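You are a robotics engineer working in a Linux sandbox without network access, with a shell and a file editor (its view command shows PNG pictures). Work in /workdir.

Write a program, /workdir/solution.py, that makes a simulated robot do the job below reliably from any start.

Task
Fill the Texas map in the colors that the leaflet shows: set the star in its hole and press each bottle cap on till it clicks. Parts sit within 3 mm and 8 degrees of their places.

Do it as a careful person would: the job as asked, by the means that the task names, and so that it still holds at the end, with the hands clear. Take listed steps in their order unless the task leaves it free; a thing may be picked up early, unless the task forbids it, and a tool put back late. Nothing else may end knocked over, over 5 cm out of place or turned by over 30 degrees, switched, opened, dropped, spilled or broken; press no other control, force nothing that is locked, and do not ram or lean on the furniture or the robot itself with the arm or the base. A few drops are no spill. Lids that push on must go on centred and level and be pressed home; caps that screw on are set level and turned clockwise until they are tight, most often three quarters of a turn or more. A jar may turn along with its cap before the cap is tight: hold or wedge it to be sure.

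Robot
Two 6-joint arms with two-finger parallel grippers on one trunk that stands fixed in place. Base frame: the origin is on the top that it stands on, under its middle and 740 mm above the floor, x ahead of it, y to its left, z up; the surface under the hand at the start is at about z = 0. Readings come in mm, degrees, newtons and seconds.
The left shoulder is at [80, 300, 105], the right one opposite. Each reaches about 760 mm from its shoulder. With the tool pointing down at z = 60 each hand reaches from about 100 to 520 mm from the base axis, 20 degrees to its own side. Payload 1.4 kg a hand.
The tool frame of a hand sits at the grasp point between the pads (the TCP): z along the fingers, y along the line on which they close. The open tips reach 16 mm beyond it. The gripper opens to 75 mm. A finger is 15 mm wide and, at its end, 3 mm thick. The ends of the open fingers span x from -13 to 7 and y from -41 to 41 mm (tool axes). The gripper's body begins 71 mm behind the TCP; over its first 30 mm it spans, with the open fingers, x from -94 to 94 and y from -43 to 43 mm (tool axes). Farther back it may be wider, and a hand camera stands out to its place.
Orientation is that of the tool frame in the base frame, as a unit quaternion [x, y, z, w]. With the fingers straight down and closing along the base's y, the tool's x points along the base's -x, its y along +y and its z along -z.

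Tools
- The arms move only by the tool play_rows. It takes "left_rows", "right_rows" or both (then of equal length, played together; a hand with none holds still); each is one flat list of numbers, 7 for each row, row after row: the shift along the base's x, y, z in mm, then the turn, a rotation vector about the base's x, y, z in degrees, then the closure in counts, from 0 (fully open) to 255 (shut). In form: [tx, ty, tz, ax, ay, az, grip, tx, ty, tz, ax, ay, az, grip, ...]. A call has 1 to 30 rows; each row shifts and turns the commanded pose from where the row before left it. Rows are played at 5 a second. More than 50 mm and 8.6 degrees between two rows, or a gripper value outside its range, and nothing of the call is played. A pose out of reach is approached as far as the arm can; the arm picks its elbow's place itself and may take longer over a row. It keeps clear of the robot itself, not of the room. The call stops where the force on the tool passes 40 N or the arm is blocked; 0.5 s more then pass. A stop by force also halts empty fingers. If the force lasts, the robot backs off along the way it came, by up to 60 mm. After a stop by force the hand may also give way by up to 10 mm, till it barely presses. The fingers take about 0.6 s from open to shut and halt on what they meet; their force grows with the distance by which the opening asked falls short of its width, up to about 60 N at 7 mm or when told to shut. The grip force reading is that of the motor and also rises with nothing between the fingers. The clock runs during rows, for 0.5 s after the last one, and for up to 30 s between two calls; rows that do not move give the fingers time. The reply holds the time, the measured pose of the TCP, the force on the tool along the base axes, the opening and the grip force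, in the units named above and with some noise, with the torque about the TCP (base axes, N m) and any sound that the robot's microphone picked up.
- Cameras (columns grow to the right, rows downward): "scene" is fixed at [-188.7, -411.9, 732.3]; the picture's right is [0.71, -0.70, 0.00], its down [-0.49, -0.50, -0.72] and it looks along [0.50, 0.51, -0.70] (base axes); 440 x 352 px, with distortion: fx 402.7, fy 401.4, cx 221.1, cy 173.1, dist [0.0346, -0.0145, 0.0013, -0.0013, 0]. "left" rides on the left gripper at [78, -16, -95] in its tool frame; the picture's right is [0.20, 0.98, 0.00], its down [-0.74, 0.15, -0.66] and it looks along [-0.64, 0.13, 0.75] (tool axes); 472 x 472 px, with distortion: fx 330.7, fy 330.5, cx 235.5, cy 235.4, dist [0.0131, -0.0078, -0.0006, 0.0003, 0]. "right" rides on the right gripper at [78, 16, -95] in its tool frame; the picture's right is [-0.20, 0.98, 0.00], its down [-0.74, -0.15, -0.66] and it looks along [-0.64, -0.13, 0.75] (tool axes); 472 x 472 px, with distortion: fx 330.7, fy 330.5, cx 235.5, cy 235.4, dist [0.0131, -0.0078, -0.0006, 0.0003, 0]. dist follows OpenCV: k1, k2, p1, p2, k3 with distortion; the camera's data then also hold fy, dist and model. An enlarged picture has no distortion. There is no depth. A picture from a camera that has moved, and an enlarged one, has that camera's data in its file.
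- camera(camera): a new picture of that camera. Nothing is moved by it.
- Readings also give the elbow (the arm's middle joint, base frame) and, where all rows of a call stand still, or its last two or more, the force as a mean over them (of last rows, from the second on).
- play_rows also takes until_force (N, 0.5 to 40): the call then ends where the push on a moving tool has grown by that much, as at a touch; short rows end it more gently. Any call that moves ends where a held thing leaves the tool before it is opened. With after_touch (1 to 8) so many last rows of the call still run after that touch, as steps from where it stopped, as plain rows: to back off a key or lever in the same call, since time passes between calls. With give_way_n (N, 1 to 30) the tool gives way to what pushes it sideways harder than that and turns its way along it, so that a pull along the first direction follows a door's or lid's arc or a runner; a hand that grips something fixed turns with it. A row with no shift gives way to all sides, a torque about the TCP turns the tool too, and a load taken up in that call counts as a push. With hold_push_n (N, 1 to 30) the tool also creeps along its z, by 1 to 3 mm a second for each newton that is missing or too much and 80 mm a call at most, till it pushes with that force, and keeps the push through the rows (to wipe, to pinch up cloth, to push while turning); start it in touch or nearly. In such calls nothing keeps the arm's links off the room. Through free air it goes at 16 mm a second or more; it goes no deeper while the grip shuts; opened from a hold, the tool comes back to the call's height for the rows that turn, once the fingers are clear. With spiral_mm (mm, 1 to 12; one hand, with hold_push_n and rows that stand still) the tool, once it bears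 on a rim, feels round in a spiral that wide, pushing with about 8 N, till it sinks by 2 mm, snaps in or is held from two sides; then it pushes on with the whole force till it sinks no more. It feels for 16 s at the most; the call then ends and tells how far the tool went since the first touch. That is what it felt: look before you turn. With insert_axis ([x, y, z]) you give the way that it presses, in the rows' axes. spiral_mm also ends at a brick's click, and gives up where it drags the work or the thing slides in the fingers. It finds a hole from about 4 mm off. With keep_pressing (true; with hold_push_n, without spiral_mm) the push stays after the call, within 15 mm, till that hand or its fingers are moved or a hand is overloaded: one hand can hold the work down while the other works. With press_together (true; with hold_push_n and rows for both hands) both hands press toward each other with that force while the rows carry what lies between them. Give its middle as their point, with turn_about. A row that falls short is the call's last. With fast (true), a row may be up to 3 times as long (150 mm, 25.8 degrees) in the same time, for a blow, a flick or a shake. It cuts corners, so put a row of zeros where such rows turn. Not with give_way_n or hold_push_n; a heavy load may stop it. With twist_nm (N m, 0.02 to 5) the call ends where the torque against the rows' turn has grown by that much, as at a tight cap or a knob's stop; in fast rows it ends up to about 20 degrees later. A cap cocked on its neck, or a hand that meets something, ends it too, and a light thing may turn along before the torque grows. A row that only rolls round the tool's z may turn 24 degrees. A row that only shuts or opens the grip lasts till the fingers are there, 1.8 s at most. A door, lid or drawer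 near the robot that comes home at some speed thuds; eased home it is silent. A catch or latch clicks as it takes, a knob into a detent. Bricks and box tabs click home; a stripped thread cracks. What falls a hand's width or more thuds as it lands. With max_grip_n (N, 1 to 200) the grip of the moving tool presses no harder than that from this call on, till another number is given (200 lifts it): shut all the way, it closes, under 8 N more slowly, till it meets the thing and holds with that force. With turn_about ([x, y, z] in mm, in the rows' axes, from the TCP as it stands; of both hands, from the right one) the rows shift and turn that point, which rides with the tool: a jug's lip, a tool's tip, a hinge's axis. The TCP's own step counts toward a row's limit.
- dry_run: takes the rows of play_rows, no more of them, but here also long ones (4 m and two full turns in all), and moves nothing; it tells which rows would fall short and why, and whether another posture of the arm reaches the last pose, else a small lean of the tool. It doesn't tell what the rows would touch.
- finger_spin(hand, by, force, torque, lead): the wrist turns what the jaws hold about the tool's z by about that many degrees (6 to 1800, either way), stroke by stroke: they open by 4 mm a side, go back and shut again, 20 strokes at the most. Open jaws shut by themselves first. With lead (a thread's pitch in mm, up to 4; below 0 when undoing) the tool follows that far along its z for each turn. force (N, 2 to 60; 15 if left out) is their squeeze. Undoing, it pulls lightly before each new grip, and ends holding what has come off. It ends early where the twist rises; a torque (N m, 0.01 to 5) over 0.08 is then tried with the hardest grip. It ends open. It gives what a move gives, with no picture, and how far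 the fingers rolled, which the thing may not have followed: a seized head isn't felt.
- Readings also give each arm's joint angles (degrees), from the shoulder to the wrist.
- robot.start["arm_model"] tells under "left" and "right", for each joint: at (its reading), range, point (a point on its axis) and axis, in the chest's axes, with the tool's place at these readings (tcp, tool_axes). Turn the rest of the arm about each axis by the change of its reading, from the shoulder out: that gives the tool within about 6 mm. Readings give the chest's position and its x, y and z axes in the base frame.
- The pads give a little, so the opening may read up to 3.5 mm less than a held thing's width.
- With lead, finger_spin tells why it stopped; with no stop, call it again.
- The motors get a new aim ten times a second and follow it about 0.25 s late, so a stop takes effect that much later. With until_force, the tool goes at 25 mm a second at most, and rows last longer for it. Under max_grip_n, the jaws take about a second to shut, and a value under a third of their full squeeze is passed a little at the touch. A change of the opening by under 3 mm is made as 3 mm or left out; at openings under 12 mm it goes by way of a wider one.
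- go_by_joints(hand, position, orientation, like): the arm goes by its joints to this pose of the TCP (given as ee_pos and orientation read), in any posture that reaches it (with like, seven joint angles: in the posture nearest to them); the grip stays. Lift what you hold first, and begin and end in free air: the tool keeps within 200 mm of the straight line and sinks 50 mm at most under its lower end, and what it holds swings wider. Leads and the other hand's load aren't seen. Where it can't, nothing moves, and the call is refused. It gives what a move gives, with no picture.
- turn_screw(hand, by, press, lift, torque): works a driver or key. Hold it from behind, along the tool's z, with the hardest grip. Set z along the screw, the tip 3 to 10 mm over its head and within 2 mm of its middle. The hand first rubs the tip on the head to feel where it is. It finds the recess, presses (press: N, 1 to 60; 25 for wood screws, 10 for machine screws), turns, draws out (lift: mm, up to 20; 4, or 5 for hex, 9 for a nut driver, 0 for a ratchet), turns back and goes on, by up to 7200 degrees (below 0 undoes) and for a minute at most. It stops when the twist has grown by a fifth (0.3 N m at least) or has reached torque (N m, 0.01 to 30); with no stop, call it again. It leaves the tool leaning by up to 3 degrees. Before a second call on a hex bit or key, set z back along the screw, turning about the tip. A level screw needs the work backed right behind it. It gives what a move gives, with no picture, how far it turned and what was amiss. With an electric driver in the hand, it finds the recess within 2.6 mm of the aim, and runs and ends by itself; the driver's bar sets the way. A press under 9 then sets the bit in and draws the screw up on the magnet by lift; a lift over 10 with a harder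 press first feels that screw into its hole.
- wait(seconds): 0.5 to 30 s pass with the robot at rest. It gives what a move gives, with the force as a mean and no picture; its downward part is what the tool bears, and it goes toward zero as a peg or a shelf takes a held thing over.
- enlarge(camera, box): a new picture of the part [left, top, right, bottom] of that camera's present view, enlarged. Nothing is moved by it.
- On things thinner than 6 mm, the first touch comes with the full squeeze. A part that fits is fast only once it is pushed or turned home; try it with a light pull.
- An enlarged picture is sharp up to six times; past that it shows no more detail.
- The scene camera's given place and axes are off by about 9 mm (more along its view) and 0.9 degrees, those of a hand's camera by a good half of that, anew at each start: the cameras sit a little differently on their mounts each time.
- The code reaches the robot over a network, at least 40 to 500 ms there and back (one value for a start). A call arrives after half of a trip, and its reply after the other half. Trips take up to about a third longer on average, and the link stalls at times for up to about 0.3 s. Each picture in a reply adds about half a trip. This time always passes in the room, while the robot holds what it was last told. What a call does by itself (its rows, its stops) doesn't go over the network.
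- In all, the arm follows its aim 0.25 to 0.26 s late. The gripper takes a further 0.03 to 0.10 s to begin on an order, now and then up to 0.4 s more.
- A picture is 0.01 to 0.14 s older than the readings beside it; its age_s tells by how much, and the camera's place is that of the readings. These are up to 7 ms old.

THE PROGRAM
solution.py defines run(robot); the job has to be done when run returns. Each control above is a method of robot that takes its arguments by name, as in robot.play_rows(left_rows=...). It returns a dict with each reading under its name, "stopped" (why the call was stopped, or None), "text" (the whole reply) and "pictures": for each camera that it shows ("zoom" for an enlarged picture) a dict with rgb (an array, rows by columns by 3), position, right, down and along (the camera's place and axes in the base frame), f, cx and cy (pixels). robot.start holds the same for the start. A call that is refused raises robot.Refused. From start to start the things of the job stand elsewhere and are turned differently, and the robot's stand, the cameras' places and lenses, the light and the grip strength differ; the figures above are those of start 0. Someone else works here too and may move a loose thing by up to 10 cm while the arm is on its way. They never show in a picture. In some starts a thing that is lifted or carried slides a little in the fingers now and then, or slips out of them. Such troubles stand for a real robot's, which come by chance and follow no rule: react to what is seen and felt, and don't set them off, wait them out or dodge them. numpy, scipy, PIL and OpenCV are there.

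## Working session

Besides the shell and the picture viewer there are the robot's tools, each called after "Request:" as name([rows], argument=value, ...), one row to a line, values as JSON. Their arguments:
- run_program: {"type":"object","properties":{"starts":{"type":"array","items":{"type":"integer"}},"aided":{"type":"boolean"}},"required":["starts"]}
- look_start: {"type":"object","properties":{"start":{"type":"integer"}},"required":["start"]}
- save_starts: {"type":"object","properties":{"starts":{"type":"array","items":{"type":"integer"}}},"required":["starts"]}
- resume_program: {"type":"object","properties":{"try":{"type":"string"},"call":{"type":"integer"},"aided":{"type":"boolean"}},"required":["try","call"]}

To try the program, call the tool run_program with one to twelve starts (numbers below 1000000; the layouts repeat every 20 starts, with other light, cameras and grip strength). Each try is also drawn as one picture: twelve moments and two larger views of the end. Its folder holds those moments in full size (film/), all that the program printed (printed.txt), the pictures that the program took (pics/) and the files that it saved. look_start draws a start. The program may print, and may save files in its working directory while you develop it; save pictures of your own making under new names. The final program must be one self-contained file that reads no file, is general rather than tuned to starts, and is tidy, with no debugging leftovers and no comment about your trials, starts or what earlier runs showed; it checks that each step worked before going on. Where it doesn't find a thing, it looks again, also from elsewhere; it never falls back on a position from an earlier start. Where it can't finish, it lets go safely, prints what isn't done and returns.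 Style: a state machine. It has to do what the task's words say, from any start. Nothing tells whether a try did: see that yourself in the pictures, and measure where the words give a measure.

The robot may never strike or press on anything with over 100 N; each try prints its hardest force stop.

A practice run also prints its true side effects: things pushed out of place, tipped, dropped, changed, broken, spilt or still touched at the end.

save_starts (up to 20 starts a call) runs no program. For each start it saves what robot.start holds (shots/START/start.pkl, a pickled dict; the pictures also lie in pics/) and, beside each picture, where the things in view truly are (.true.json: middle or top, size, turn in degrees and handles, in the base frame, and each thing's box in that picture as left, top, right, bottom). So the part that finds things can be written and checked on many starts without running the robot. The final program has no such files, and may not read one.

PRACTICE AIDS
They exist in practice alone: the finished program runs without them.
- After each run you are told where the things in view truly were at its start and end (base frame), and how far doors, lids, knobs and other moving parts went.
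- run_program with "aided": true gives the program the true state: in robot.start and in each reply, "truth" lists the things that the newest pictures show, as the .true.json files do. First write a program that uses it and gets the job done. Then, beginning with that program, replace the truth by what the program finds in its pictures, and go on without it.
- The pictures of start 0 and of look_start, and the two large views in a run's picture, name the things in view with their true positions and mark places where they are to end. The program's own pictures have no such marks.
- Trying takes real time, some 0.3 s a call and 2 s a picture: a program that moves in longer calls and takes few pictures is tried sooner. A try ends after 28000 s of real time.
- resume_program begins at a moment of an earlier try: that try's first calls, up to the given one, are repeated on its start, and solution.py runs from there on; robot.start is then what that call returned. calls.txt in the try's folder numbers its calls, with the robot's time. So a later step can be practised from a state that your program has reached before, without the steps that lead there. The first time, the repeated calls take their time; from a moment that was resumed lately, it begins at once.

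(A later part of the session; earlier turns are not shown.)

View /workdir/v/scenes6.png

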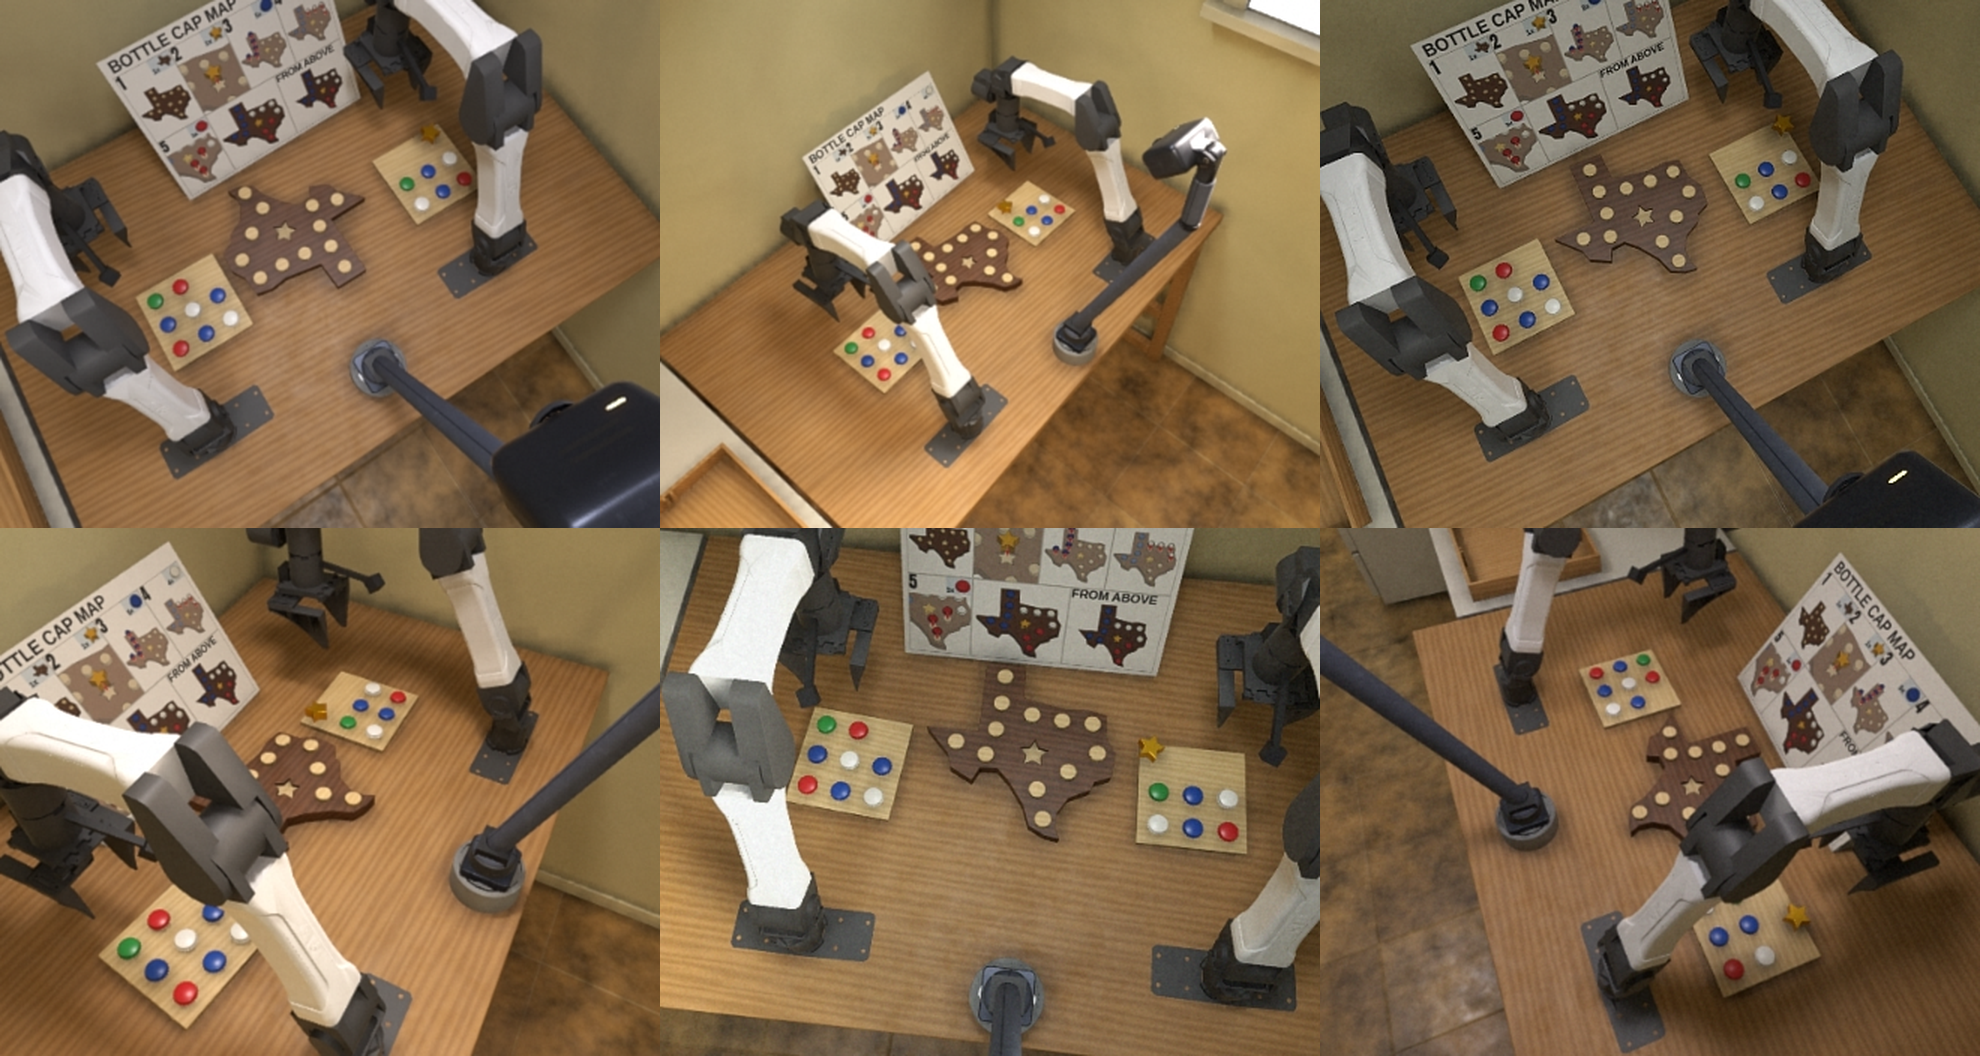

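View /workdir/v/scenes12.png

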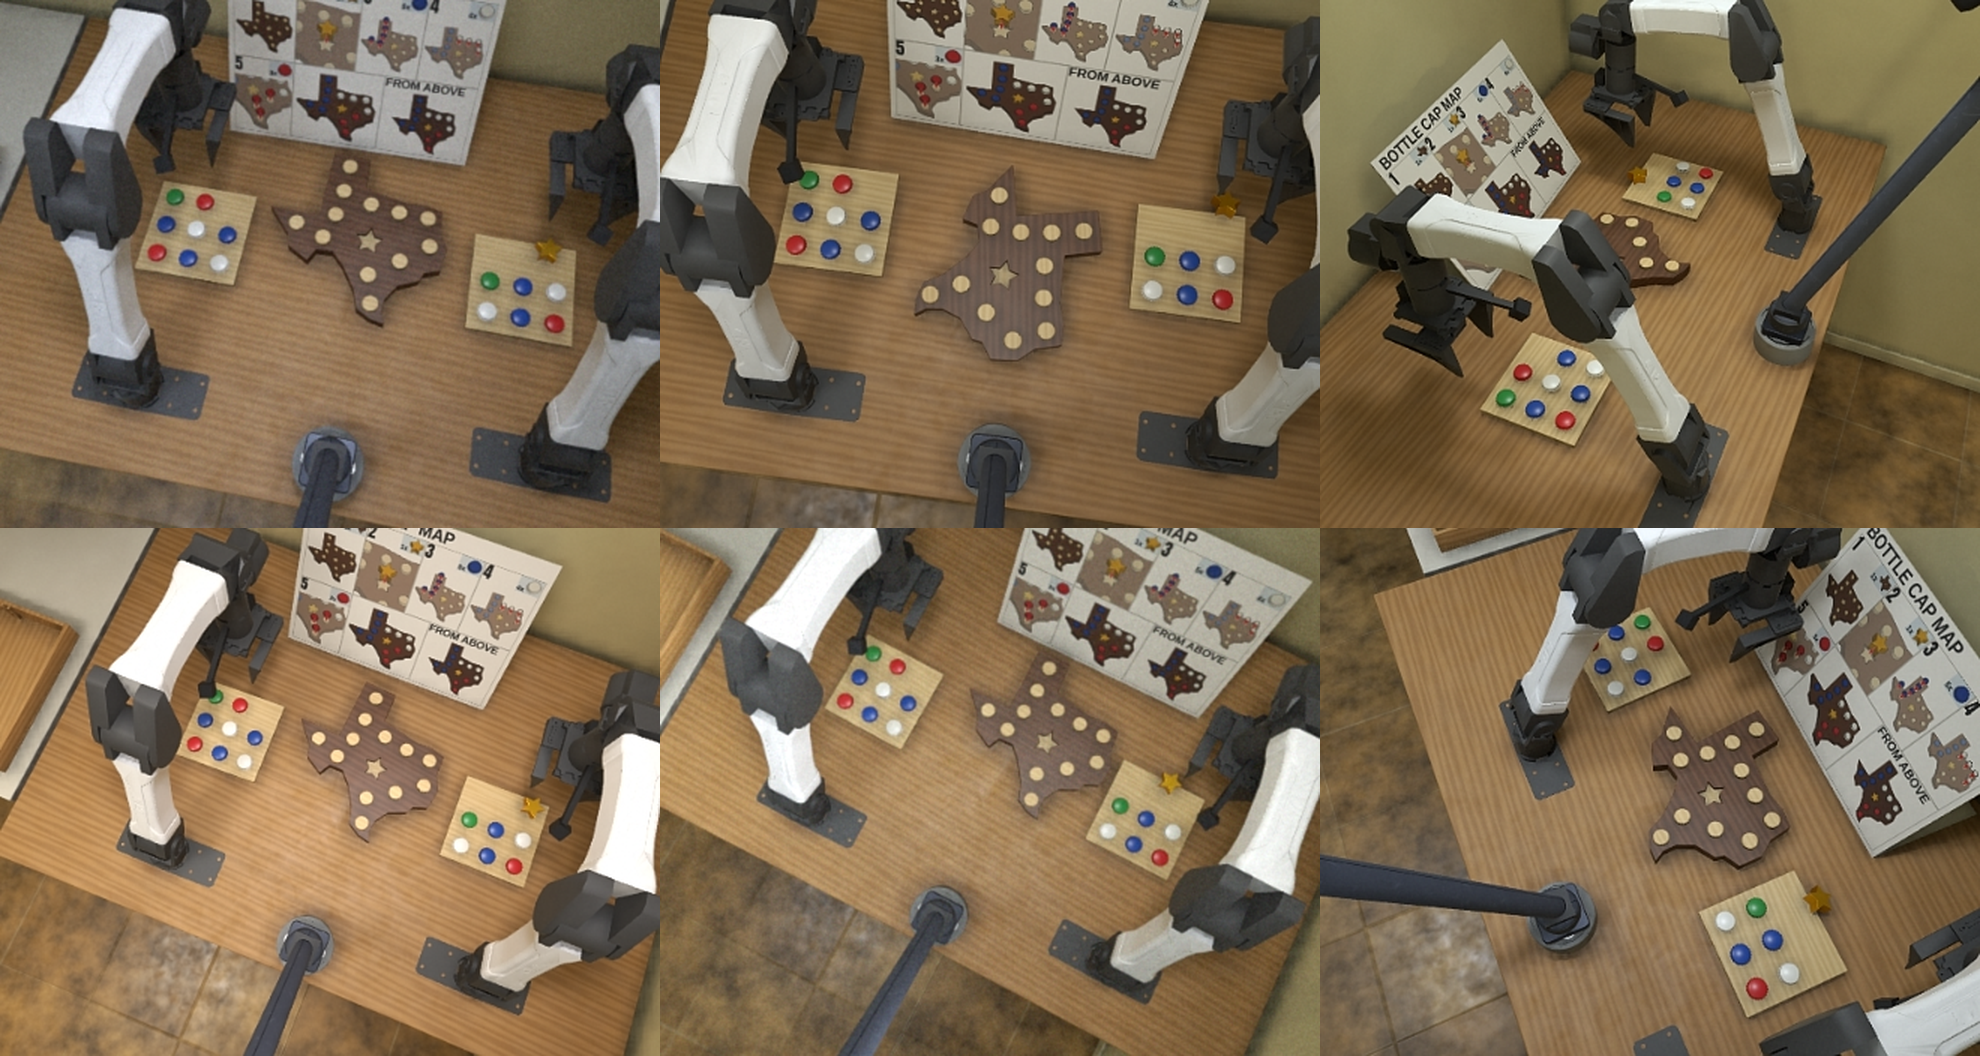

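```bash
cd /workdir; cat > solution.py <<'EOF'
import numpy as np, pickle
def run(robot):
    print(robot.start.keys())
    print(robot.start.get('truth'))
    out=[]
    for box in ([130,0,330,100],[240,35,320,100],[130,0,230,90],[170,90,320,215],[310,130,410,230]):
        r=robot.enlarge(camera='scene',box=box)
        p=r['pictures']['zoom']
        print(r['text'], {k:(v if k!='rgb' else v.shape) for k,v in p.items()})
    r=robot.camera(camera='right')
    print(r['text'],r.keys())
    r=robot.enlarge(camera='right',box=[150,100,280,230])
    p=r['pictures']['zoom']
    print(r['text'], {k:(v if k!='rgb' else v.shape) for k,v in p.items()})
    r=robot.play_rows(right_rows=[0,0,10,0,0,0,0]*3)
    print(r['text'],r.keys(),r['pictures'].keys())
    r=robot.wait(seconds=0.5)
    print(r['text'],r.keys())
EOF
```

```text
(no output)
```

Request:
run_program(starts=[10], aided=true)

```text
start 10: the program ran to its end; ended at 5 s after 9 calls; force stops 0; side effects: none; picture: runs/003_start10/film.png
truly, at the start (base frame, mm): texas map board middle [371.0, 18.0, 17.0], turned -91.0 degrees; lone star middle [392.0, -183.0, 22.0], turned -34.0 degrees; red crown cap middle [275.0, 335.0, 20.0], turned -95.0 degrees; blue crown cap middle [271.0, 284.0, 20.0], turned -95.0 degrees; white crown cap middle [266.0, 232.0, 20.0], turned -95.0 degrees; blue crown cap middle [327.0, 331.0, 20.0], turned -95.0 degrees; white crown cap middle [323.0, 279.0, 20.0], turned -95.0 degrees; blue crown cap middle [318.0, 227.0, 20.0], turned -95.0 degrees; red crown cap middle [374.0, 275.0, 20.0], turned -95.0 degrees; white crown cap middle [270.0, -201.0, 20.0], turned -90.0 degrees; blue crown cap middle [270.0, -253.0, 20.0], turned -90.0 degrees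; red crown cap middle [270.0, -305.0, 20.0], turned -90.0 degrees; blue crown cap middle [322.0, -253.0, 20.0], turned -90.0 degrees; white crown cap middle [322.0, -305.0, 20.0], turned -90.0 degrees; green crown cap middle [379.0, 326.0, 20.0], turned -95.0 degrees; left peg board middle [323.0, 279.0, 10.0], turned -95.0 degrees
truly, at the end (base frame, mm): texas map board middle [371.0, 18.0, 17.0], turned -91.0 degrees; lone star middle [392.0, -183.0, 22.0], turned -34.0 degrees; red crown cap middle [275.0, 335.0, 20.0], turned -95.0 degrees; blue crown cap middle [271.0, 284.0, 20.0], turned -95.0 degrees; white crown cap middle [266.0, 232.0, 20.0], turned -95.0 degrees; blue crown cap middle [327.0, 331.0, 20.0], turned -95.0 degrees; white crown cap middle [323.0, 279.0, 20.0], turned -95.0 degrees; blue crown cap middle [318.0, 227.0, 20.0], turned -95.0 degrees; red crown cap middle [374.0, 275.0, 20.0], turned -95.0 degrees; white crown cap middle [270.0, -201.0, 20.0], turned -90.0 degrees; blue crown cap middle [270.0, -253.0, 20.0], turned -90.0 degrees; red crown cap middle [270.0, -305.0, 20.0], turned -90.0 degrees; blue crown cap middle [322.0, -253.0, 20.0], turned -90.0 degrees; white crown cap middle [322.0, -305.0, 20.0], turned -90.0 degrees; green crown cap middle [379.0, 326.0, 20.0], turned -95.0 degrees; left peg board middle [323.0, 279.0, 10.0], turned -95.0 degrees
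_contact_force: [-0.7, -0.1, -0.3]
left_torque: [0.02, -0.04, -0.01]
left_width: 75.0
left_grasp_force: 0.1
left_joint angles: [0.2, 25.0, 0.0, 71.7, 83.1, 89.9, 0.3]
left_elbow: [191.9, 299.0, 344.0]
right_ee_pos: [397.5, -297.6, 152.8]
right_orientation: [0.001, 1.0, 0.002, -0.001]
right_contact_force: [5.9, -0.1, 2.5]
right_torque: [0.01, 0.01, 0.0]
right_width: 75.0
right_grasp_force: 0.1
right_joint angles: [0.3, 25.7, 0.0, 66.6, 87.8, 89.8, 0.4]
right_elbow: [195.0, -299.0, 343.1]
right hand out of reach, approached as far as the arm can: row 3 (row 3: joint 4 at its end (1 is at the shoulder); short by 8.0 mm and 0.0 degrees)
right joints allow a turn about the tool's z of: [120.0, -120.0]
chest position: [0.1, 0.0, 104.9]
chest axes: [[1.0, 0.0, 0.0], [0.0, 1.0, 0.0], [0.0, 0.0, 1.0]] dict_keys(['stopped', 'text', 'clock', 'left_ee_pos', 'left_orientation', 'left_contact_force', 'left_torque', 'left_width', 'left_grasp_force', 'left_joint angles', 'left_elbow', 'right_ee_pos', 'right_orientation', 'right_contact_force', 'right_torque', 'right_width', 'right_grasp_force', 'right_joint angles', 'right_elbow', 'right hand out of reach, approached as far as the arm can', "right joints allow a turn about the tool's z of", 'chest position', 'chest axes', 'truth', 'pictures']) dict_keys([])
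clock: 5.0
left_ee_pos: [398.7, 298.0, 134.6]
left_orientation: [-0.001, 1.0, -0.001, 0.002]
left_contact_force: [-0.6, 0.2, -0.1]
left_mean force: [-0.45, -0.15, -0.15]
left_torque: [-0.03, 0.01, -0.02]
left_width: 75.0
left_grasp_force: 0.1
left_joint angles: [0.2, 25.0, 0.0, 71.7, 83.1, 89.9, 0.3]
left_elbow: [191.9, 299.0, 344.0]
right_ee_pos: [397.2, -297.5, 152.5]
right_orientation: [0.001, 1.0, 0.002, -0.002]
right_contact_force: [2.4, 0.1, 0.3]
right_mean force: [1.97, -0.06, 1.2]
right_torque: [-0.02, -0.03, -0.02]
right_width: 75.0
right_grasp_force: 0.0
right_joint angles: [0.3, 25.7, 0.0, 66.6, 87.8, 89.8, 0.4]
right_elbow: [195.0, -299.0, 343.1]
chest position: [0.1, 0.0, 104.9]
chest axes: [[1.0, 0.0, 0.0], [0.0, 1.0, 0.0], [0.0, 0.0, 1.0]] dict_keys(['stopped', 'text', 'clock', 'left_ee_pos', 'left_orientation', 'left_contact_force', 'left_mean force', 'left_torque', 'left_width', 'left_grasp_force', 'left_joint angles', 'left_elbow', 'right_ee_pos', 'right_orientation', 'right_contact_force', 'right_mean force', 'right_torque', 'right_width', 'right_grasp_force', 'right_joint angles', 'right_elbow', 'chest position', 'chest axes', 'truth', 'pictures'])
```

```bash
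cd /workdir; ls runs/003_start10 runs/003_start10/*/; cat runs/003_start10/calls.txt; grep -v -E '^(left|right|chest)' runs/003_start10/printed.txt | cut -c1-900; cat runs/003_start10/pics/001*.json
```

```text
runs/003_start10:
calls.txt
film
film.png
pics
printed.txt
solution.py

runs/003_start10/film/:
00_0s.png
01_0s.png
02_0s.png
03_0s.png
04_0s.png
05_0s.png
06_5s.png
07_5s.png
08_5s.png
09_5s.png
10_5s.png
11_5s.png

runs/003_start10/pics/:
000_left.json
000_left.png
000_right.json
000_right.png
000_scene.json
000_scene.png
001_zoom.json
001_zoom.png
002_zoom.json
002_zoom.png
003_zoom.json
003_zoom.png
004_zoom.json
004_zoom.png
005_zoom.json
005_zoom.png
006_right.json
006_right.png
007_zoom.json
007_zoom.png
1 0.2 s enlarge
2 0.5 s enlarge
3 0.8 s enlarge
4 1.1 s enlarge
5 1.5 s enlarge
6 1.8 s camera
7 2.1 s enlarge
8 3.7 s play_rows
9 5.0 s wait
dict_keys(['stopped', 'text', 'clock', 'left_ee_pos', 'left_orientation', 'left_contact_force', 'left_torque', 'left_width', 'left_grasp_force', 'left_joint angles', 'left_elbow', 'right_ee_pos', 'right_orientation', 'right_contact_force', 'right_torque', 'right_width', 'right_grasp_force', 'right_joint angles', 'right_elbow', 'chest position', 'chest axes', 'truth', 'pictures', 'arm_model'])
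[{'name': 'texas map board', 'centre': [371.0, 18.0, 17.0], 'size': [299.0, 283.0, 34.0], 'yaw': -91.0, 'tilt': 0, 'foot_top_z': [0.0, 35.0]}, {'name': 'lone star', 'centre': [392.0, -183.0, 22.0], 'size': [42.0, 40.0, 20.0], 'yaw': -34.0, 'tilt': 0, 'foot_top_z': [12.0, 32.0]}, {'name': 'red crown cap', 'centre': [275.0, 335.0, 20.0], 'size': [30.0, 30.0, 6.0], 'yaw': -95.0, 'tilt': 0, 'foot_top_z': [17.0, 23.0]}, {'name': 'blue crown cap', 'centre': [271.0, 284.0, 20.0], 'size': [30.0, 30.0, 6.0], 'yaw': -95.0, 'tilt': 0, 'foot_top_z': [17.0, 23.0]}, {'name': 'white crown cap', 'centre': [266.0, 232.0, 20.0], 'size': [30.0, 30.0, 6.0], 'yaw': -95.0, 'tilt': 0, 'foot_top_z': [17.0, 23.0]}, {'name': 'blue crown cap', 'centre': [327.0, 331.0, 20.0], 'size': [30.0, 30.0, 6.0], 'yaw': -95.0, 'tilt': 0, 'foot_top_z': [17.0, 23.0]}, {'name': 'white crown cap', 'centre': [323.0, 279.0, 20.0], 
2.21 times; it has an f, cx and cy of its own {'position': array([-26.4,   9.3, 949. ]), 'right': array([ 0.1106, -0.9939,  0.    ]), 'down': array([-0.9339, -0.1039, -0.342 ]), 'along': array([ 0.3399,  0.0378, -0.9397]), 'f': 946.0, 'cx': 200.1, 'cy': 395.0, 'age_s': 0.099, 'rgb': (351, 440, 3)}
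5.40 times; it has an f, cx and cy of its own {'position': array([-26.4,   9.3, 949. ]), 'right': array([ 0.1106, -0.9939,  0.    ]), 'down': array([-0.9339, -0.1039, -0.342 ]), 'along': array([ 0.3399,  0.0378, -0.9397]), 'f': 2315.0, 'cx': -97.7, 'cy': 745.7, 'age_s': 0.086, 'rgb': (351, 440, 3)}
3.91 times; it has an f, cx and cy of its own {'position': array([-26.4,   9.3, 949. ]), 'right': array([ 0.1106, -0.9939,  0.    ]), 'down': array([-0.9339, -0.1039, -0.342 ]), 'along': array([ 0.3399,  0.0378, -0.9397]), 'f': 1674.9, 'cx': 379.7, 'cy': 675.3, 'age_s': 0.083, 'rgb': (351, 440, 3)}
2.80 times; it has an f, cx and cy of its own {'position': array([-26.4,   9.3, 949. ]), 'right': array([ 0.1106, -0.9939,  0.    ]), 'down': array([-0.9339, -0.1039, -0.342 ]), 'along': array([ 0.3399,  0.0378, -0.9397]), 'f': 1200.4, 'cx': 153.0, 'cy': 233.1, 'age_s': 0.07, 'rgb': (351, 440, 3)}
3.50 times; it has an f, cx and cy of its own {'position': array([-26.4,   9.3, 949. ]), 'right': array([ 0.1106, -0.9939,  0.    ]), 'down': array([-0.9339, -0.1039, -0.342 ]), 'along': array([ 0.3399,  0.0378, -0.9397]), 'f': 1502.0, 'cx': -264.8, 'cy': 151.3, 'age_s': 0.088, 'rgb': (351, 440, 3)}
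taken dict_keys(['stopped', 'text', 'taken', 'truth', 'pictures'])
3.64 times; it has an f, cx and cy of its own {'position': array([ 320. , -280.3,  226.4]), 'right': array([0.2069, 0.9784, 0.0026]), 'down': array([ 0.74  , -0.1582,  0.6538]), 'along': array([ 0.64  , -0.1334, -0.7567]), 'f': 1202.1, 'cx': 310.4, 'cy': 491.3, 'age_s': 0.039, 'rgb': (472, 472, 3)}
clock: 3.7
clock: 5.0
{"position": [-26.4, 9.3, 949.0], "right": [0.1106, -0.9939, 0.0], "down": [-0.9339, -0.1039, -0.342], "along": [0.3399, 0.0378, -0.9397], "f": 946.0, "cx": 200.1, "cy": 395.0, "age_s": 0.099}
```

```bash
cd /workdir; cat > mont.py <<'EOF'
import sys
from PIL import Image, ImageDraw
def mont(files,out,cols=3,size=None,scale=1):
    ims=[Image.open(f).convert('RGB') for f in files]
    if size: ims=[i.resize((size,int(i.height*size/i.width)),Image.LANCZOS) for i in ims]
    w=max(i.width for i in ims);h=max(i.height for i in ims)
    rows=(len(ims)+cols-1)//cols
    W=Image.new('RGB',(w*cols,h*rows))
    for k,i in enumerate(ims):
        ImageDraw.Draw(i).text((3,3),files[k].split('/')[-1],fill=(255,255,0))
        W.paste(i,((k%cols)*w,(k//cols)*h))
    W.save(out)
if __name__=='__main__':
    mont(sys.argv[4:],sys.argv[1],int(sys.argv[2]),int(sys.argv[3]))
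EOF
python3 mont.py v/a.png 3 620 runs/003_start10/pics/00[1-5]_zoom.png runs/003_start10/pics/007_zoom.png
```

```text
(no output)
```

View /workdir/v/a.png

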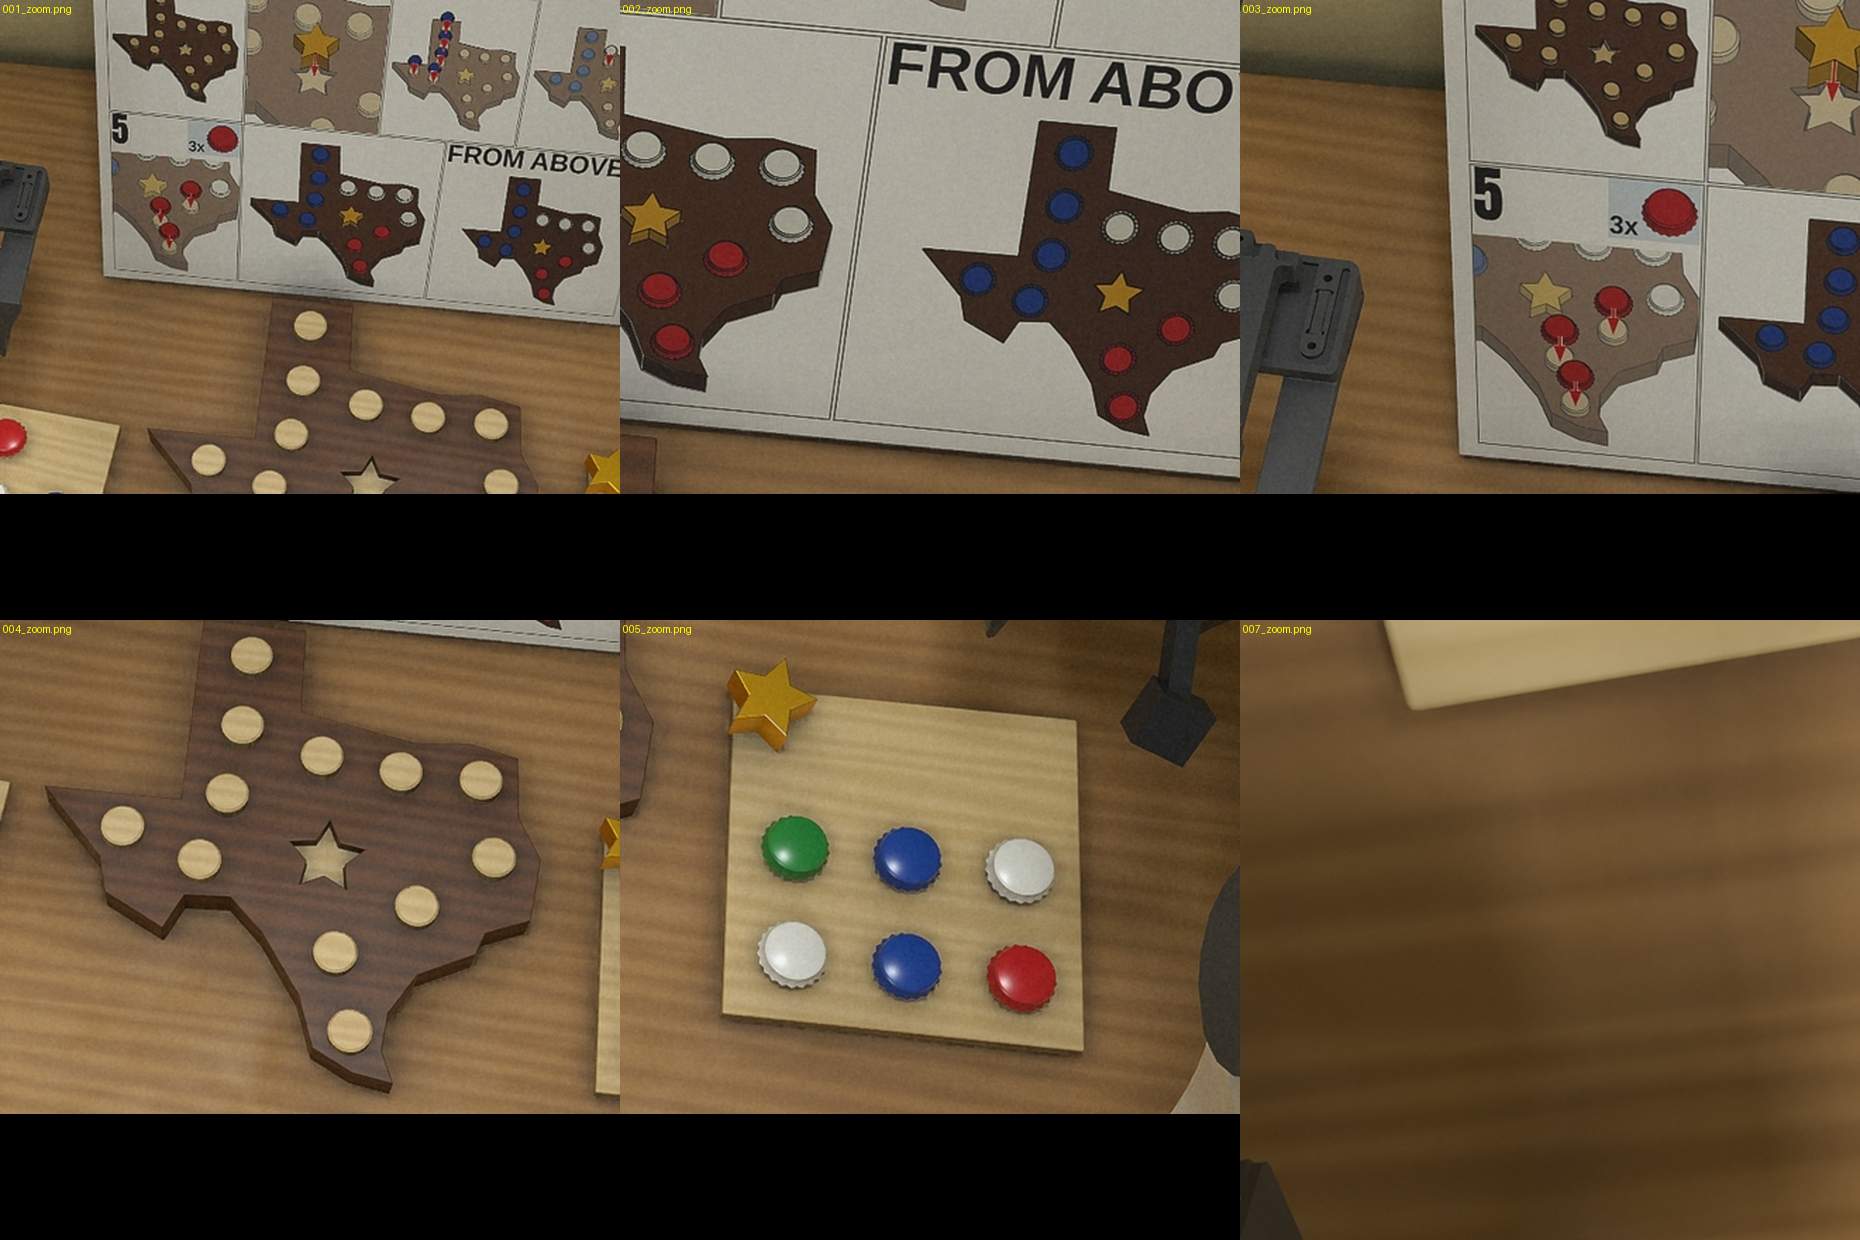

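View /workdir/runs/003_start10/film.png

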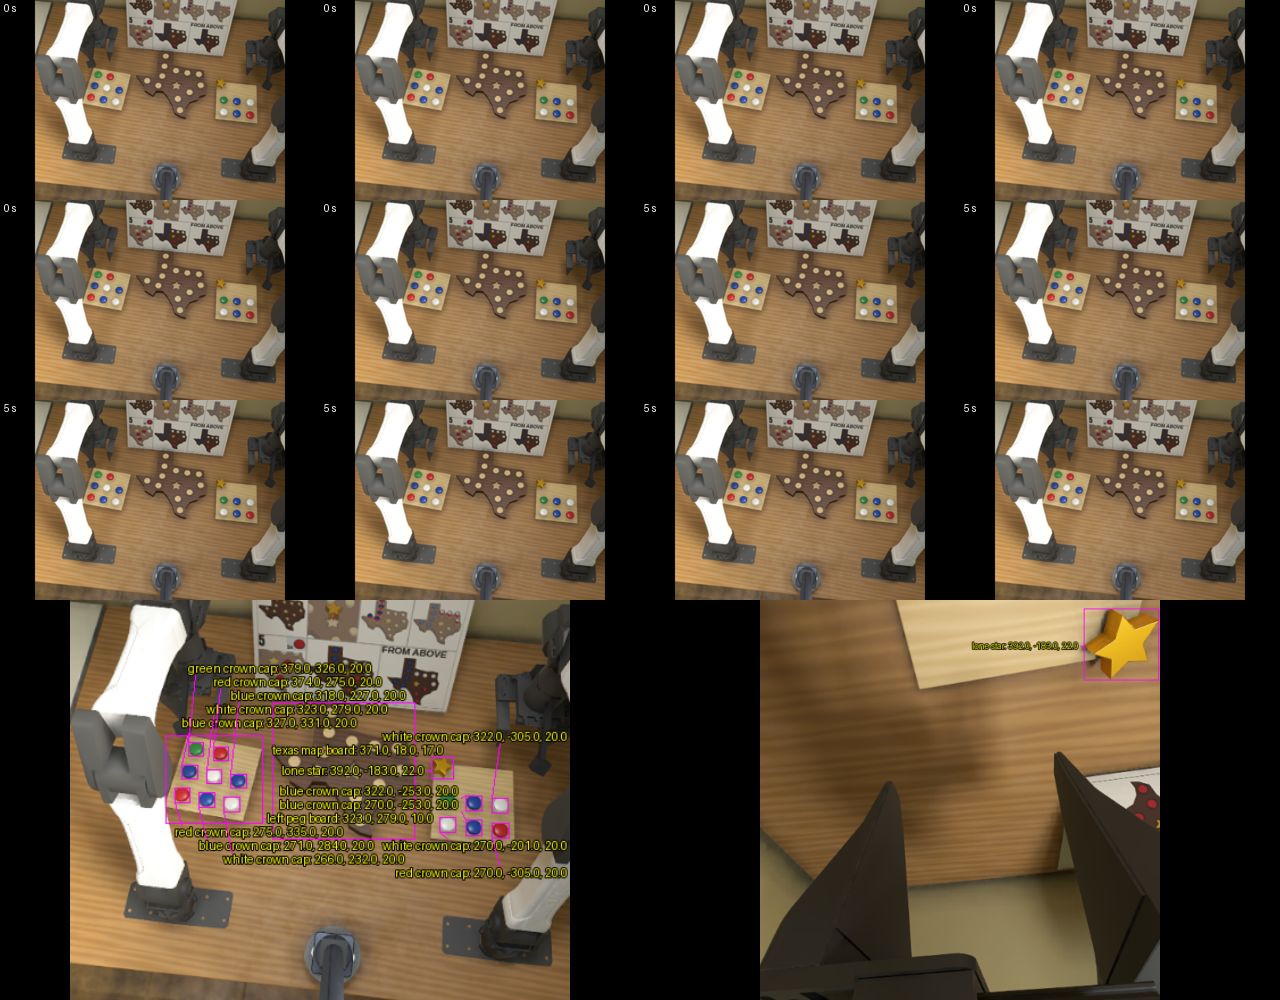

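```bash
cd /workdir; cat > kin.py <<'EOF'
import numpy as np, pickle
from scipy.spatial.transform import Rotation as Rot
def rot(v): return Rot.from_rotvec(np.asarray(v,float),degrees=True).as_matrix()
def rotvec(R): return Rot.from_matrix(R).as_rotvec(degrees=True)
DOWN=np.diag([-1.,1,-1])
USED=[0,1,3,4,5,6]
class Chain:
    def __init__(s,m,chest):
        s.at=np.array(m['at'])[USED]; s.lim=np.array(m['range'])[USED]
        s.pt=np.array(m['point'])[USED]+chest; s.ax=np.array(m['axis'])[USED]
        s.ax/=np.linalg.norm(s.ax,axis=1)[:,None]
        s.p=np.array(m['tcp'])+chest; s.R=np.array(m['tool_axes']).T
    def fk(s,q):
        R=np.eye(3);t=np.zeros(3);A=[];P=[]
        for a,p,d in zip(s.ax,s.pt,q-s.at):
            A.append(R@a);P.append(R@p+t)
            Q=rot(a*d); t=t+R@(p-Q@p); R=R@Q
        p=R@s.p+t;A=np.array(A);P=np.array(P)
        J=np.vstack([np.cross(A,p-P).T*np.pi/180,A.T])
        return p,R@s.R,J
    def ik(s,p,R,q=None):
        q=s.at.copy() if q is None else q.copy()
        for i in range(80):
            a,B,J=s.fk(q)
            e=np.r_[p-a,3*rotvec(R@B.T)];J=J*np.array([1,1,1,3,3,3])[:,None]
            if np.abs(e).max()<.05:break
            d=np.linalg.solve(J.T@J+.05*np.eye(6),J.T@e)
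            q=np.clip(q+d*min(1,15/np.abs(d).max()),s.lim[:,0],s.lim[:,1])
        return q,np.linalg.norm(e)
if __name__=='__main__':
    d=pickle.load(open('shots/0/start.pkl','rb'))
    c=Chain(d['arm_model']['right'],np.array([0,0,105.]))
    for roll in (0,45,90,110):
      for z in (45,70,100,130):
        ok=[]
        for r in range(80,560,10):
            q,e=c.ik(np.array([60+r,-300,z]),rot([0,0,roll])@DOWN)
            if e<.5: ok.append((r,q))
        print(roll,z,ok[0][0],ok[-1][0],np.round(ok[0][1]),np.round(ok[-1][1]))
EOF
python3 kin.py
```

```text
0 45 80 450 [ -0. -33. 146.  67.  90.  -0.] [-0. 59. 35. 86. 90. -0.]
0 70 80 430 [ -0. -34. 141.  73.  90.  -0.] [-0. 51. 44. 85. 90. -0.]
0 100 80 410 [ -0. -34. 134.  80.  90.  -0.] [-0. 45. 48. 87. 90. -0.]
0 130 80 370 [ -0. -33. 127.  86.  90.  -0.] [-0. 34. 60. 87. 90. -0.]
45 45 80 460 [ 16. -36. 147.  69.  90. -29.] [  4.  58.  37.  85.  90. -41.]
45 70 80 440 [ 16. -36. 142.  75.  90. -29.] [  4.  50.  46.  84.  90. -41.]
45 100 80 420 [ 16. -36. 135.  81.  90. -29.] [  4.  44.  49.  87.  90. -41.]
45 130 80 380 [ 16. -35. 128.  88.  90. -29.] [  4.  33.  61.  86.  90. -41.]
90 45 80 490 [ 29. -43. 150.  73.  90. -61.] [  5.  57.  38.  85.  90. -85.]
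90 70 80 470 [ 29. -43. 144.  79.  90. -61.] [  5.  50.  46.  84.  90. -85.]
90 100 80 450 [ 29. -42. 137.  85.  90. -61.] [  6.  44.  49.  87.  90. -84.]
90 130 110 410 [ 22. -34. 127.  87.  90. -68.] [  6.  33.  61.  86.  90. -84.]
110 45 80 510 [ 32. -48. 151.  77.  90. -78.] [   5.   60.   32.   88.   90. -105.]
110 70 80 490 [ 32. -47. 145.  82.  90. -78.] [   5.   52.   42.   86.   90. -105.]
110 100 80 460 [ 33. -46. 138.  88.  90. -77.] [   5.   42.   52.   85.   90. -105.]
110 130 120 430 [ 22. -36. 128.  88.  90. -88.] [   6.   34.   58.   87.   90. -104.]
```

```bash
cd /workdir; cat > explib.py <<'EOF'
import numpy as np, pickle, cv2
from scipy.spatial.transform import Rotation as Rot
def rot(v): return Rot.from_rotvec(np.asarray(v,float),degrees=True).as_matrix()
def rotvec(R): return Rot.from_matrix(R).as_rotvec(degrees=True)
DOWN=np.diag([-1.,1,-1])
np.set_printoptions(precision=2,suppress=True,linewidth=200)
LOG=[]
class H:
    def __init__(s,robot,side):
        s.r=robot;s.side=side;s.g=0;s.upd(robot.start);s.cp=s.p.copy();s.cR=s.R.copy()
    def upd(s,r):
        s.last=r;s.p=np.array(r[s.side+'_ee_pos']);s.R=Rot.from_quat(r[s.side+'_orientation']).as_matrix()
        s.f=np.array(r[s.side+'_contact_force']);s.w=r[s.side+'_width'];s.q=np.array(r[s.side+'_joint angles'])
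    def rows(s,rows,**k):
        r=s.r.play_rows(**{s.side+'_rows':[float(x) for row in rows for x in row]},**k);s.upd(r)
        for row in rows:
            s.cp=s.cp+row[:3];s.cR=rot(row[3:6])@s.cR
        ex=[l for l in r['text'].split('\n') if not l.startswith(('left_','right_','chest','clock')) and 'joints allow' not in l]
        print(s.side[0],'t',r['clock'],'p',s.p,'err',s.p-s.cp,rotvec(s.R@s.cR.T),'F',s.f,'w',s.w,r[s.side+'_grasp_force'],r['stopped'] or '',ex or '')
        return r
    def go(s,p,R=None,step=30,still=1,**k):
        R=s.cR if R is None else R
        d=np.asarray(p,float)-s.cp;a=rotvec(R@s.cR.T)
        n=int(max(1,np.ceil(np.linalg.norm(d)/step),np.ceil(np.linalg.norm(a)/8)))
        return s.rows([np.r_[d/n,a/n,s.g]]*n+[np.r_[np.zeros(6),s.g]]*still,**k)
    def grip(s,g,**k):
        s.g=g;return s.rows([np.r_[np.zeros(6),g]]*2,**k)
    def pic(s,tag='',box=None,cam=None):
        cam=cam or s.side
        r=s.r.camera(camera=cam) if box is None else s.r.enlarge(camera=cam,box=box)
        p=r['pictures'][cam if box is None else 'zoom']
        LOG.append(dict(tag=tag,side=s.side,cam=cam,pic=p,p=s.p,R=s.R,q=s.q,w=s.w,truth=r.get('truth')))
        return LOG[-1]
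def save(): pickle.dump(LOG,open('log.pkl','wb'))
EOF
cat explib.py > solution.py; cat >> solution.py <<'EOF'
def run(robot):
    R=H(robot,'right');L=H(robot,'left')
    R.pic('scenezoom',box=[165,85,325,215],cam='scene')
    for h,sg in ((R,-1),(L,1)):
        h.go([350,sg*280,130],DOWN)
        h.pic('board')
        for g in (0,100,150,200,255):
            h.grip(g); h.pic('grip%d'%g)
        h.grip(0)
        for (x,y,z,yaw) in [(340,100,130,35),(380,40,120,45),(330,0,120,50),(330,0,80,50),(330,0,80,20),(330,0,80,-20),(300,-60,120,0),(380,20,100,-30),(300,0,120,100),(300,100,120,50)]:
            h.go([x,sg*y,z],rot([0,0,-sg*yaw])@DOWN)
            h.pic('map')
        h.go([330,sg*300,130],DOWN)
    save()
EOF
```

```text
(no output)
```

Request:
run_program(starts=[10], aided=true)

```text
start 10: the program ran to its end; ended at 77 s after 69 calls; force stops 0; side effects: none; picture: runs/004_start10/film.png
truly, at the start (base frame, mm): texas map board middle [371.0, 18.0, 17.0], turned -91.0 degrees; lone star middle [392.0, -183.0, 22.0], turned -34.0 degrees; red crown cap middle [275.0, 335.0, 20.0], turned -95.0 degrees; blue crown cap middle [271.0, 284.0, 20.0], turned -95.0 degrees; white crown cap middle [266.0, 232.0, 20.0], turned -95.0 degrees; blue crown cap middle [327.0, 331.0, 20.0], turned -95.0 degrees; white crown cap middle [323.0, 279.0, 20.0], turned -95.0 degrees; blue crown cap middle [318.0, 227.0, 20.0], turned -95.0 degrees; red crown cap middle [374.0, 275.0, 20.0], turned -95.0 degrees; white crown cap middle [270.0, -201.0, 20.0], turned -90.0 degrees; blue crown cap middle [270.0, -253.0, 20.0], turned -90.0 degrees; red crown cap middle [270.0, -305.0, 20.0], turned -90.0 degrees; blue crown cap middle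 [322.0, -253.0, 20.0], turned -90.0 degrees; white crown cap middle [322.0, -305.0, 20.0], turned -90.0 degrees; green crown cap middle [379.0, 326.0, 20.0], turned -95.0 degrees; left peg board middle [323.0, 279.0, 10.0], turned -95.0 degrees
truly, at the end (base frame, mm): texas map board middle [371.0, 18.0, 17.0], turned -91.0 degrees; lone star middle [392.0, -183.0, 22.0], turned -34.0 degrees; red crown cap middle [275.0, 335.0, 20.0], turned -95.0 degrees; blue crown cap middle [271.0, 284.0, 20.0], turned -95.0 degrees; white crown cap middle [266.0, 232.0, 20.0], turned -95.0 degrees; blue crown cap middle [327.0, 331.0, 20.0], turned -95.0 degrees; white crown cap middle [323.0, 279.0, 20.0], turned -95.0 degrees; blue crown cap middle [318.0, 227.0, 20.0], turned -95.0 degrees; red crown cap middle [374.0, 275.0, 20.0], turned -95.0 degrees; white crown cap middle [270.0, -201.0, 20.0], turned -90.0 degrees; blue crown cap middle [270.0, -253.0, 20.0], turned -90.0 degrees; red crown cap middle [270.0, -305.0, 20.0], turned -90.0 degrees; blue crown cap middle [322.0, -253.0, 20.0], turned -90.0 degrees; white crown cap middle [322.0, -305.0, 20.0], turned -90.0 degrees; green crown cap middle [379.0, 326.0, 20.0], turned -95.0 degrees; left peg board middle [323.0, 279.0, 10.0], turned -95.0 degrees
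-3.55] F [-2.8 -3.5 -2.1] w 74.8 0.1  
r t 28.3 p [365.7 -40.5 100.8] err [-14.3 -20.5   0.8] [-0.55  0.15 -2.99] F [3.7 3.2 1.7] w 74.8 0.2  
r t 33.0 p [286.5 -20.4 122.2] err [-13.5 -20.4   2.2] [ 0.   -0.   -3.68] F [1.6 2.4 1.8] w 74.8 0.0  
r t 35.7 p [ 286.6 -120.4  122.3] err [-13.4 -20.4   2.3] [-0.06 -0.15 -3.08] F [2.4 1.8 1.4] w 74.8 0.1  
r t 38.4 p [ 315.6 -320.3  132.3] err [-14.4 -20.3   2.3] [-0.23 -0.46 -3.32] F [-1.9 -0.3 -1.4] w 74.8 0.1  
l t 39.8 p [350.3 280.9 129.8] err [ 0.3  0.9 -0.2] [-0.23  0.   -0.  ] F [6.7 0.1 2.4] w 75.0 0.1  
l t 41.2 p [350.  280.9 129.6] err [ 0.   0.9 -0.4] [-0.23  0.11 -0.  ] F [ 3.7 -0.1  1.5] w 75.0 0.1  
l t 42.9 p [350.7 281.  129.6] err [ 0.7  1.  -0.4] [-0.23  0.11 -0.  ] F [-2.6 -0.4 -0.6] w 46.0 0.1  
l t 44.7 p [350.7 281.1 129.7] err [ 0.7  1.1 -0.3] [-0.23  0.   -0.  ] F [-0.2  0.1 -0.3] w 31.0 0.2  
l t 46.3 p [350.7 281.1 129.7] err [ 0.7  1.1 -0.3] [-0.23  0.   -0.  ] F [-0.6  0.1  0.1] w 16.0 0.2  
l t 48.0 p [350.7 281.1 129.7] err [ 0.7  1.1 -0.3] [-0.23  0.   -0.  ] F [-0.6  0.1 -0.9] w 0.0 45.8  
l t 50.1 p [350.7 281.  129.7] err [ 0.7  1.  -0.3] [-0.23  0.   -0.  ] F [-0.3  0.1 -0.7] w 74.8 0.0  
l t 52.5 p [340.1 100.3 130.5] err [0.1 0.3 0.5] [-0.18 -0.18  0.2 ] F [-3.1  2.  -2. ] w 74.8 0.1  
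l t 54.3 p [366.6  61.2 122.9] err [-13.4  21.2   2.9] [-0.45 -0.19  3.42] F [-2.3  2.1 -0.8] w 74.8 0.0  ['left hand out of reach, approached as far as the arm can: row 3 (row 3: joint 4 at its end (1 is at the shoulder); short by 25.0 mm and 3.0 degrees)']
l t 56.1 p [316.4  22.3 122.3] err [-13.6  22.3   2.3] [-0.1   0.05  3.08] F [ 4.5 -4.9  2.6] w 74.8 0.0  
l t 57.9 p [316.1  22.1  82.5] err [-13.9  22.1   2.5] [-0.06  0.15  3.23] F [ 4.  -3.2  1.4] w 74.8 0.1  
l t 59.9 p [315.8  21.1  82.9] err [-14.2  21.1   2.9] [0.25 0.07 3.2 ] F [ 5.9 -6.4  1.7] w 74.8 0.0  
l t 62.4 p [315.6  21.3  81.8] err [-14.4  21.3   1.8] [0.32 0.17 3.07] F [ 2.5 -2.5  0.4] w 74.8 0.0  
l t 64.4 p [285.6 -40.1 122.6] err [-14.4  19.9   2.6] [-0.11 -0.46  3.44] F [-3.8  4.7 -3. ] w 74.8 0.0  
l t 66.5 p [366.   41.5 102.3] err [-14.   21.5   2.3] [ 0.2  -0.3   3.24] F [ 3.  -1.3  1.3] w 74.8 0.1  
l t 71.2 p [285.6  20.7 122.2] err [-14.4  20.7   2.2] [0.18 0.15 3.51] F [ 3.2 -3.3  1.8] w 74.8 0.0  
l t 73.8 p [286.7 120.8 122.1] err [-13.3  20.8   2.1] [0.1  0.21 2.97] F [ 2.8 -1.3  1.7] w 74.8 0.1  
l t 76.5 p [316.7 320.9 132.4] err [-13.3  20.9   2.4] [ 0.23 -0.34  2.98] F [-5.  -0.2 -2.9] w 74.8 0.0
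```

```bash
cd /workdir; ls runs/004_start10 runs/004_start10/pics | grep -v json | tr '\n' ' '; P=runs/004_start10/pics; python3 mont.py v/a.png 4 472 $(ls $P/*_right.png | tail -16)
```

```text
runs/004_start10: calls.txt film film.png log.pkl pics printed.txt solution.py  runs/004_start10/pics: 000_left.png 000_right.png 000_scene.png 001_zoom.png 003_right.png 005_right.png 007_right.png 010_right.png 012_right.png 014_right.png 018_right.png 021_right.png 023_right.png 025_right.png 028_right.png 030_right.png 032_right.png 035_right.png 037_right.png 040_right.png 043_left.png 046_left.png 048_left.png 050_left.png 053_left.png 055_left.png 059_left.png 061_left.png 063_left.png 066_left.png 068_left.png 070_left.png 073_left.png 075_left.png 078_left.png 080_left.png 
```

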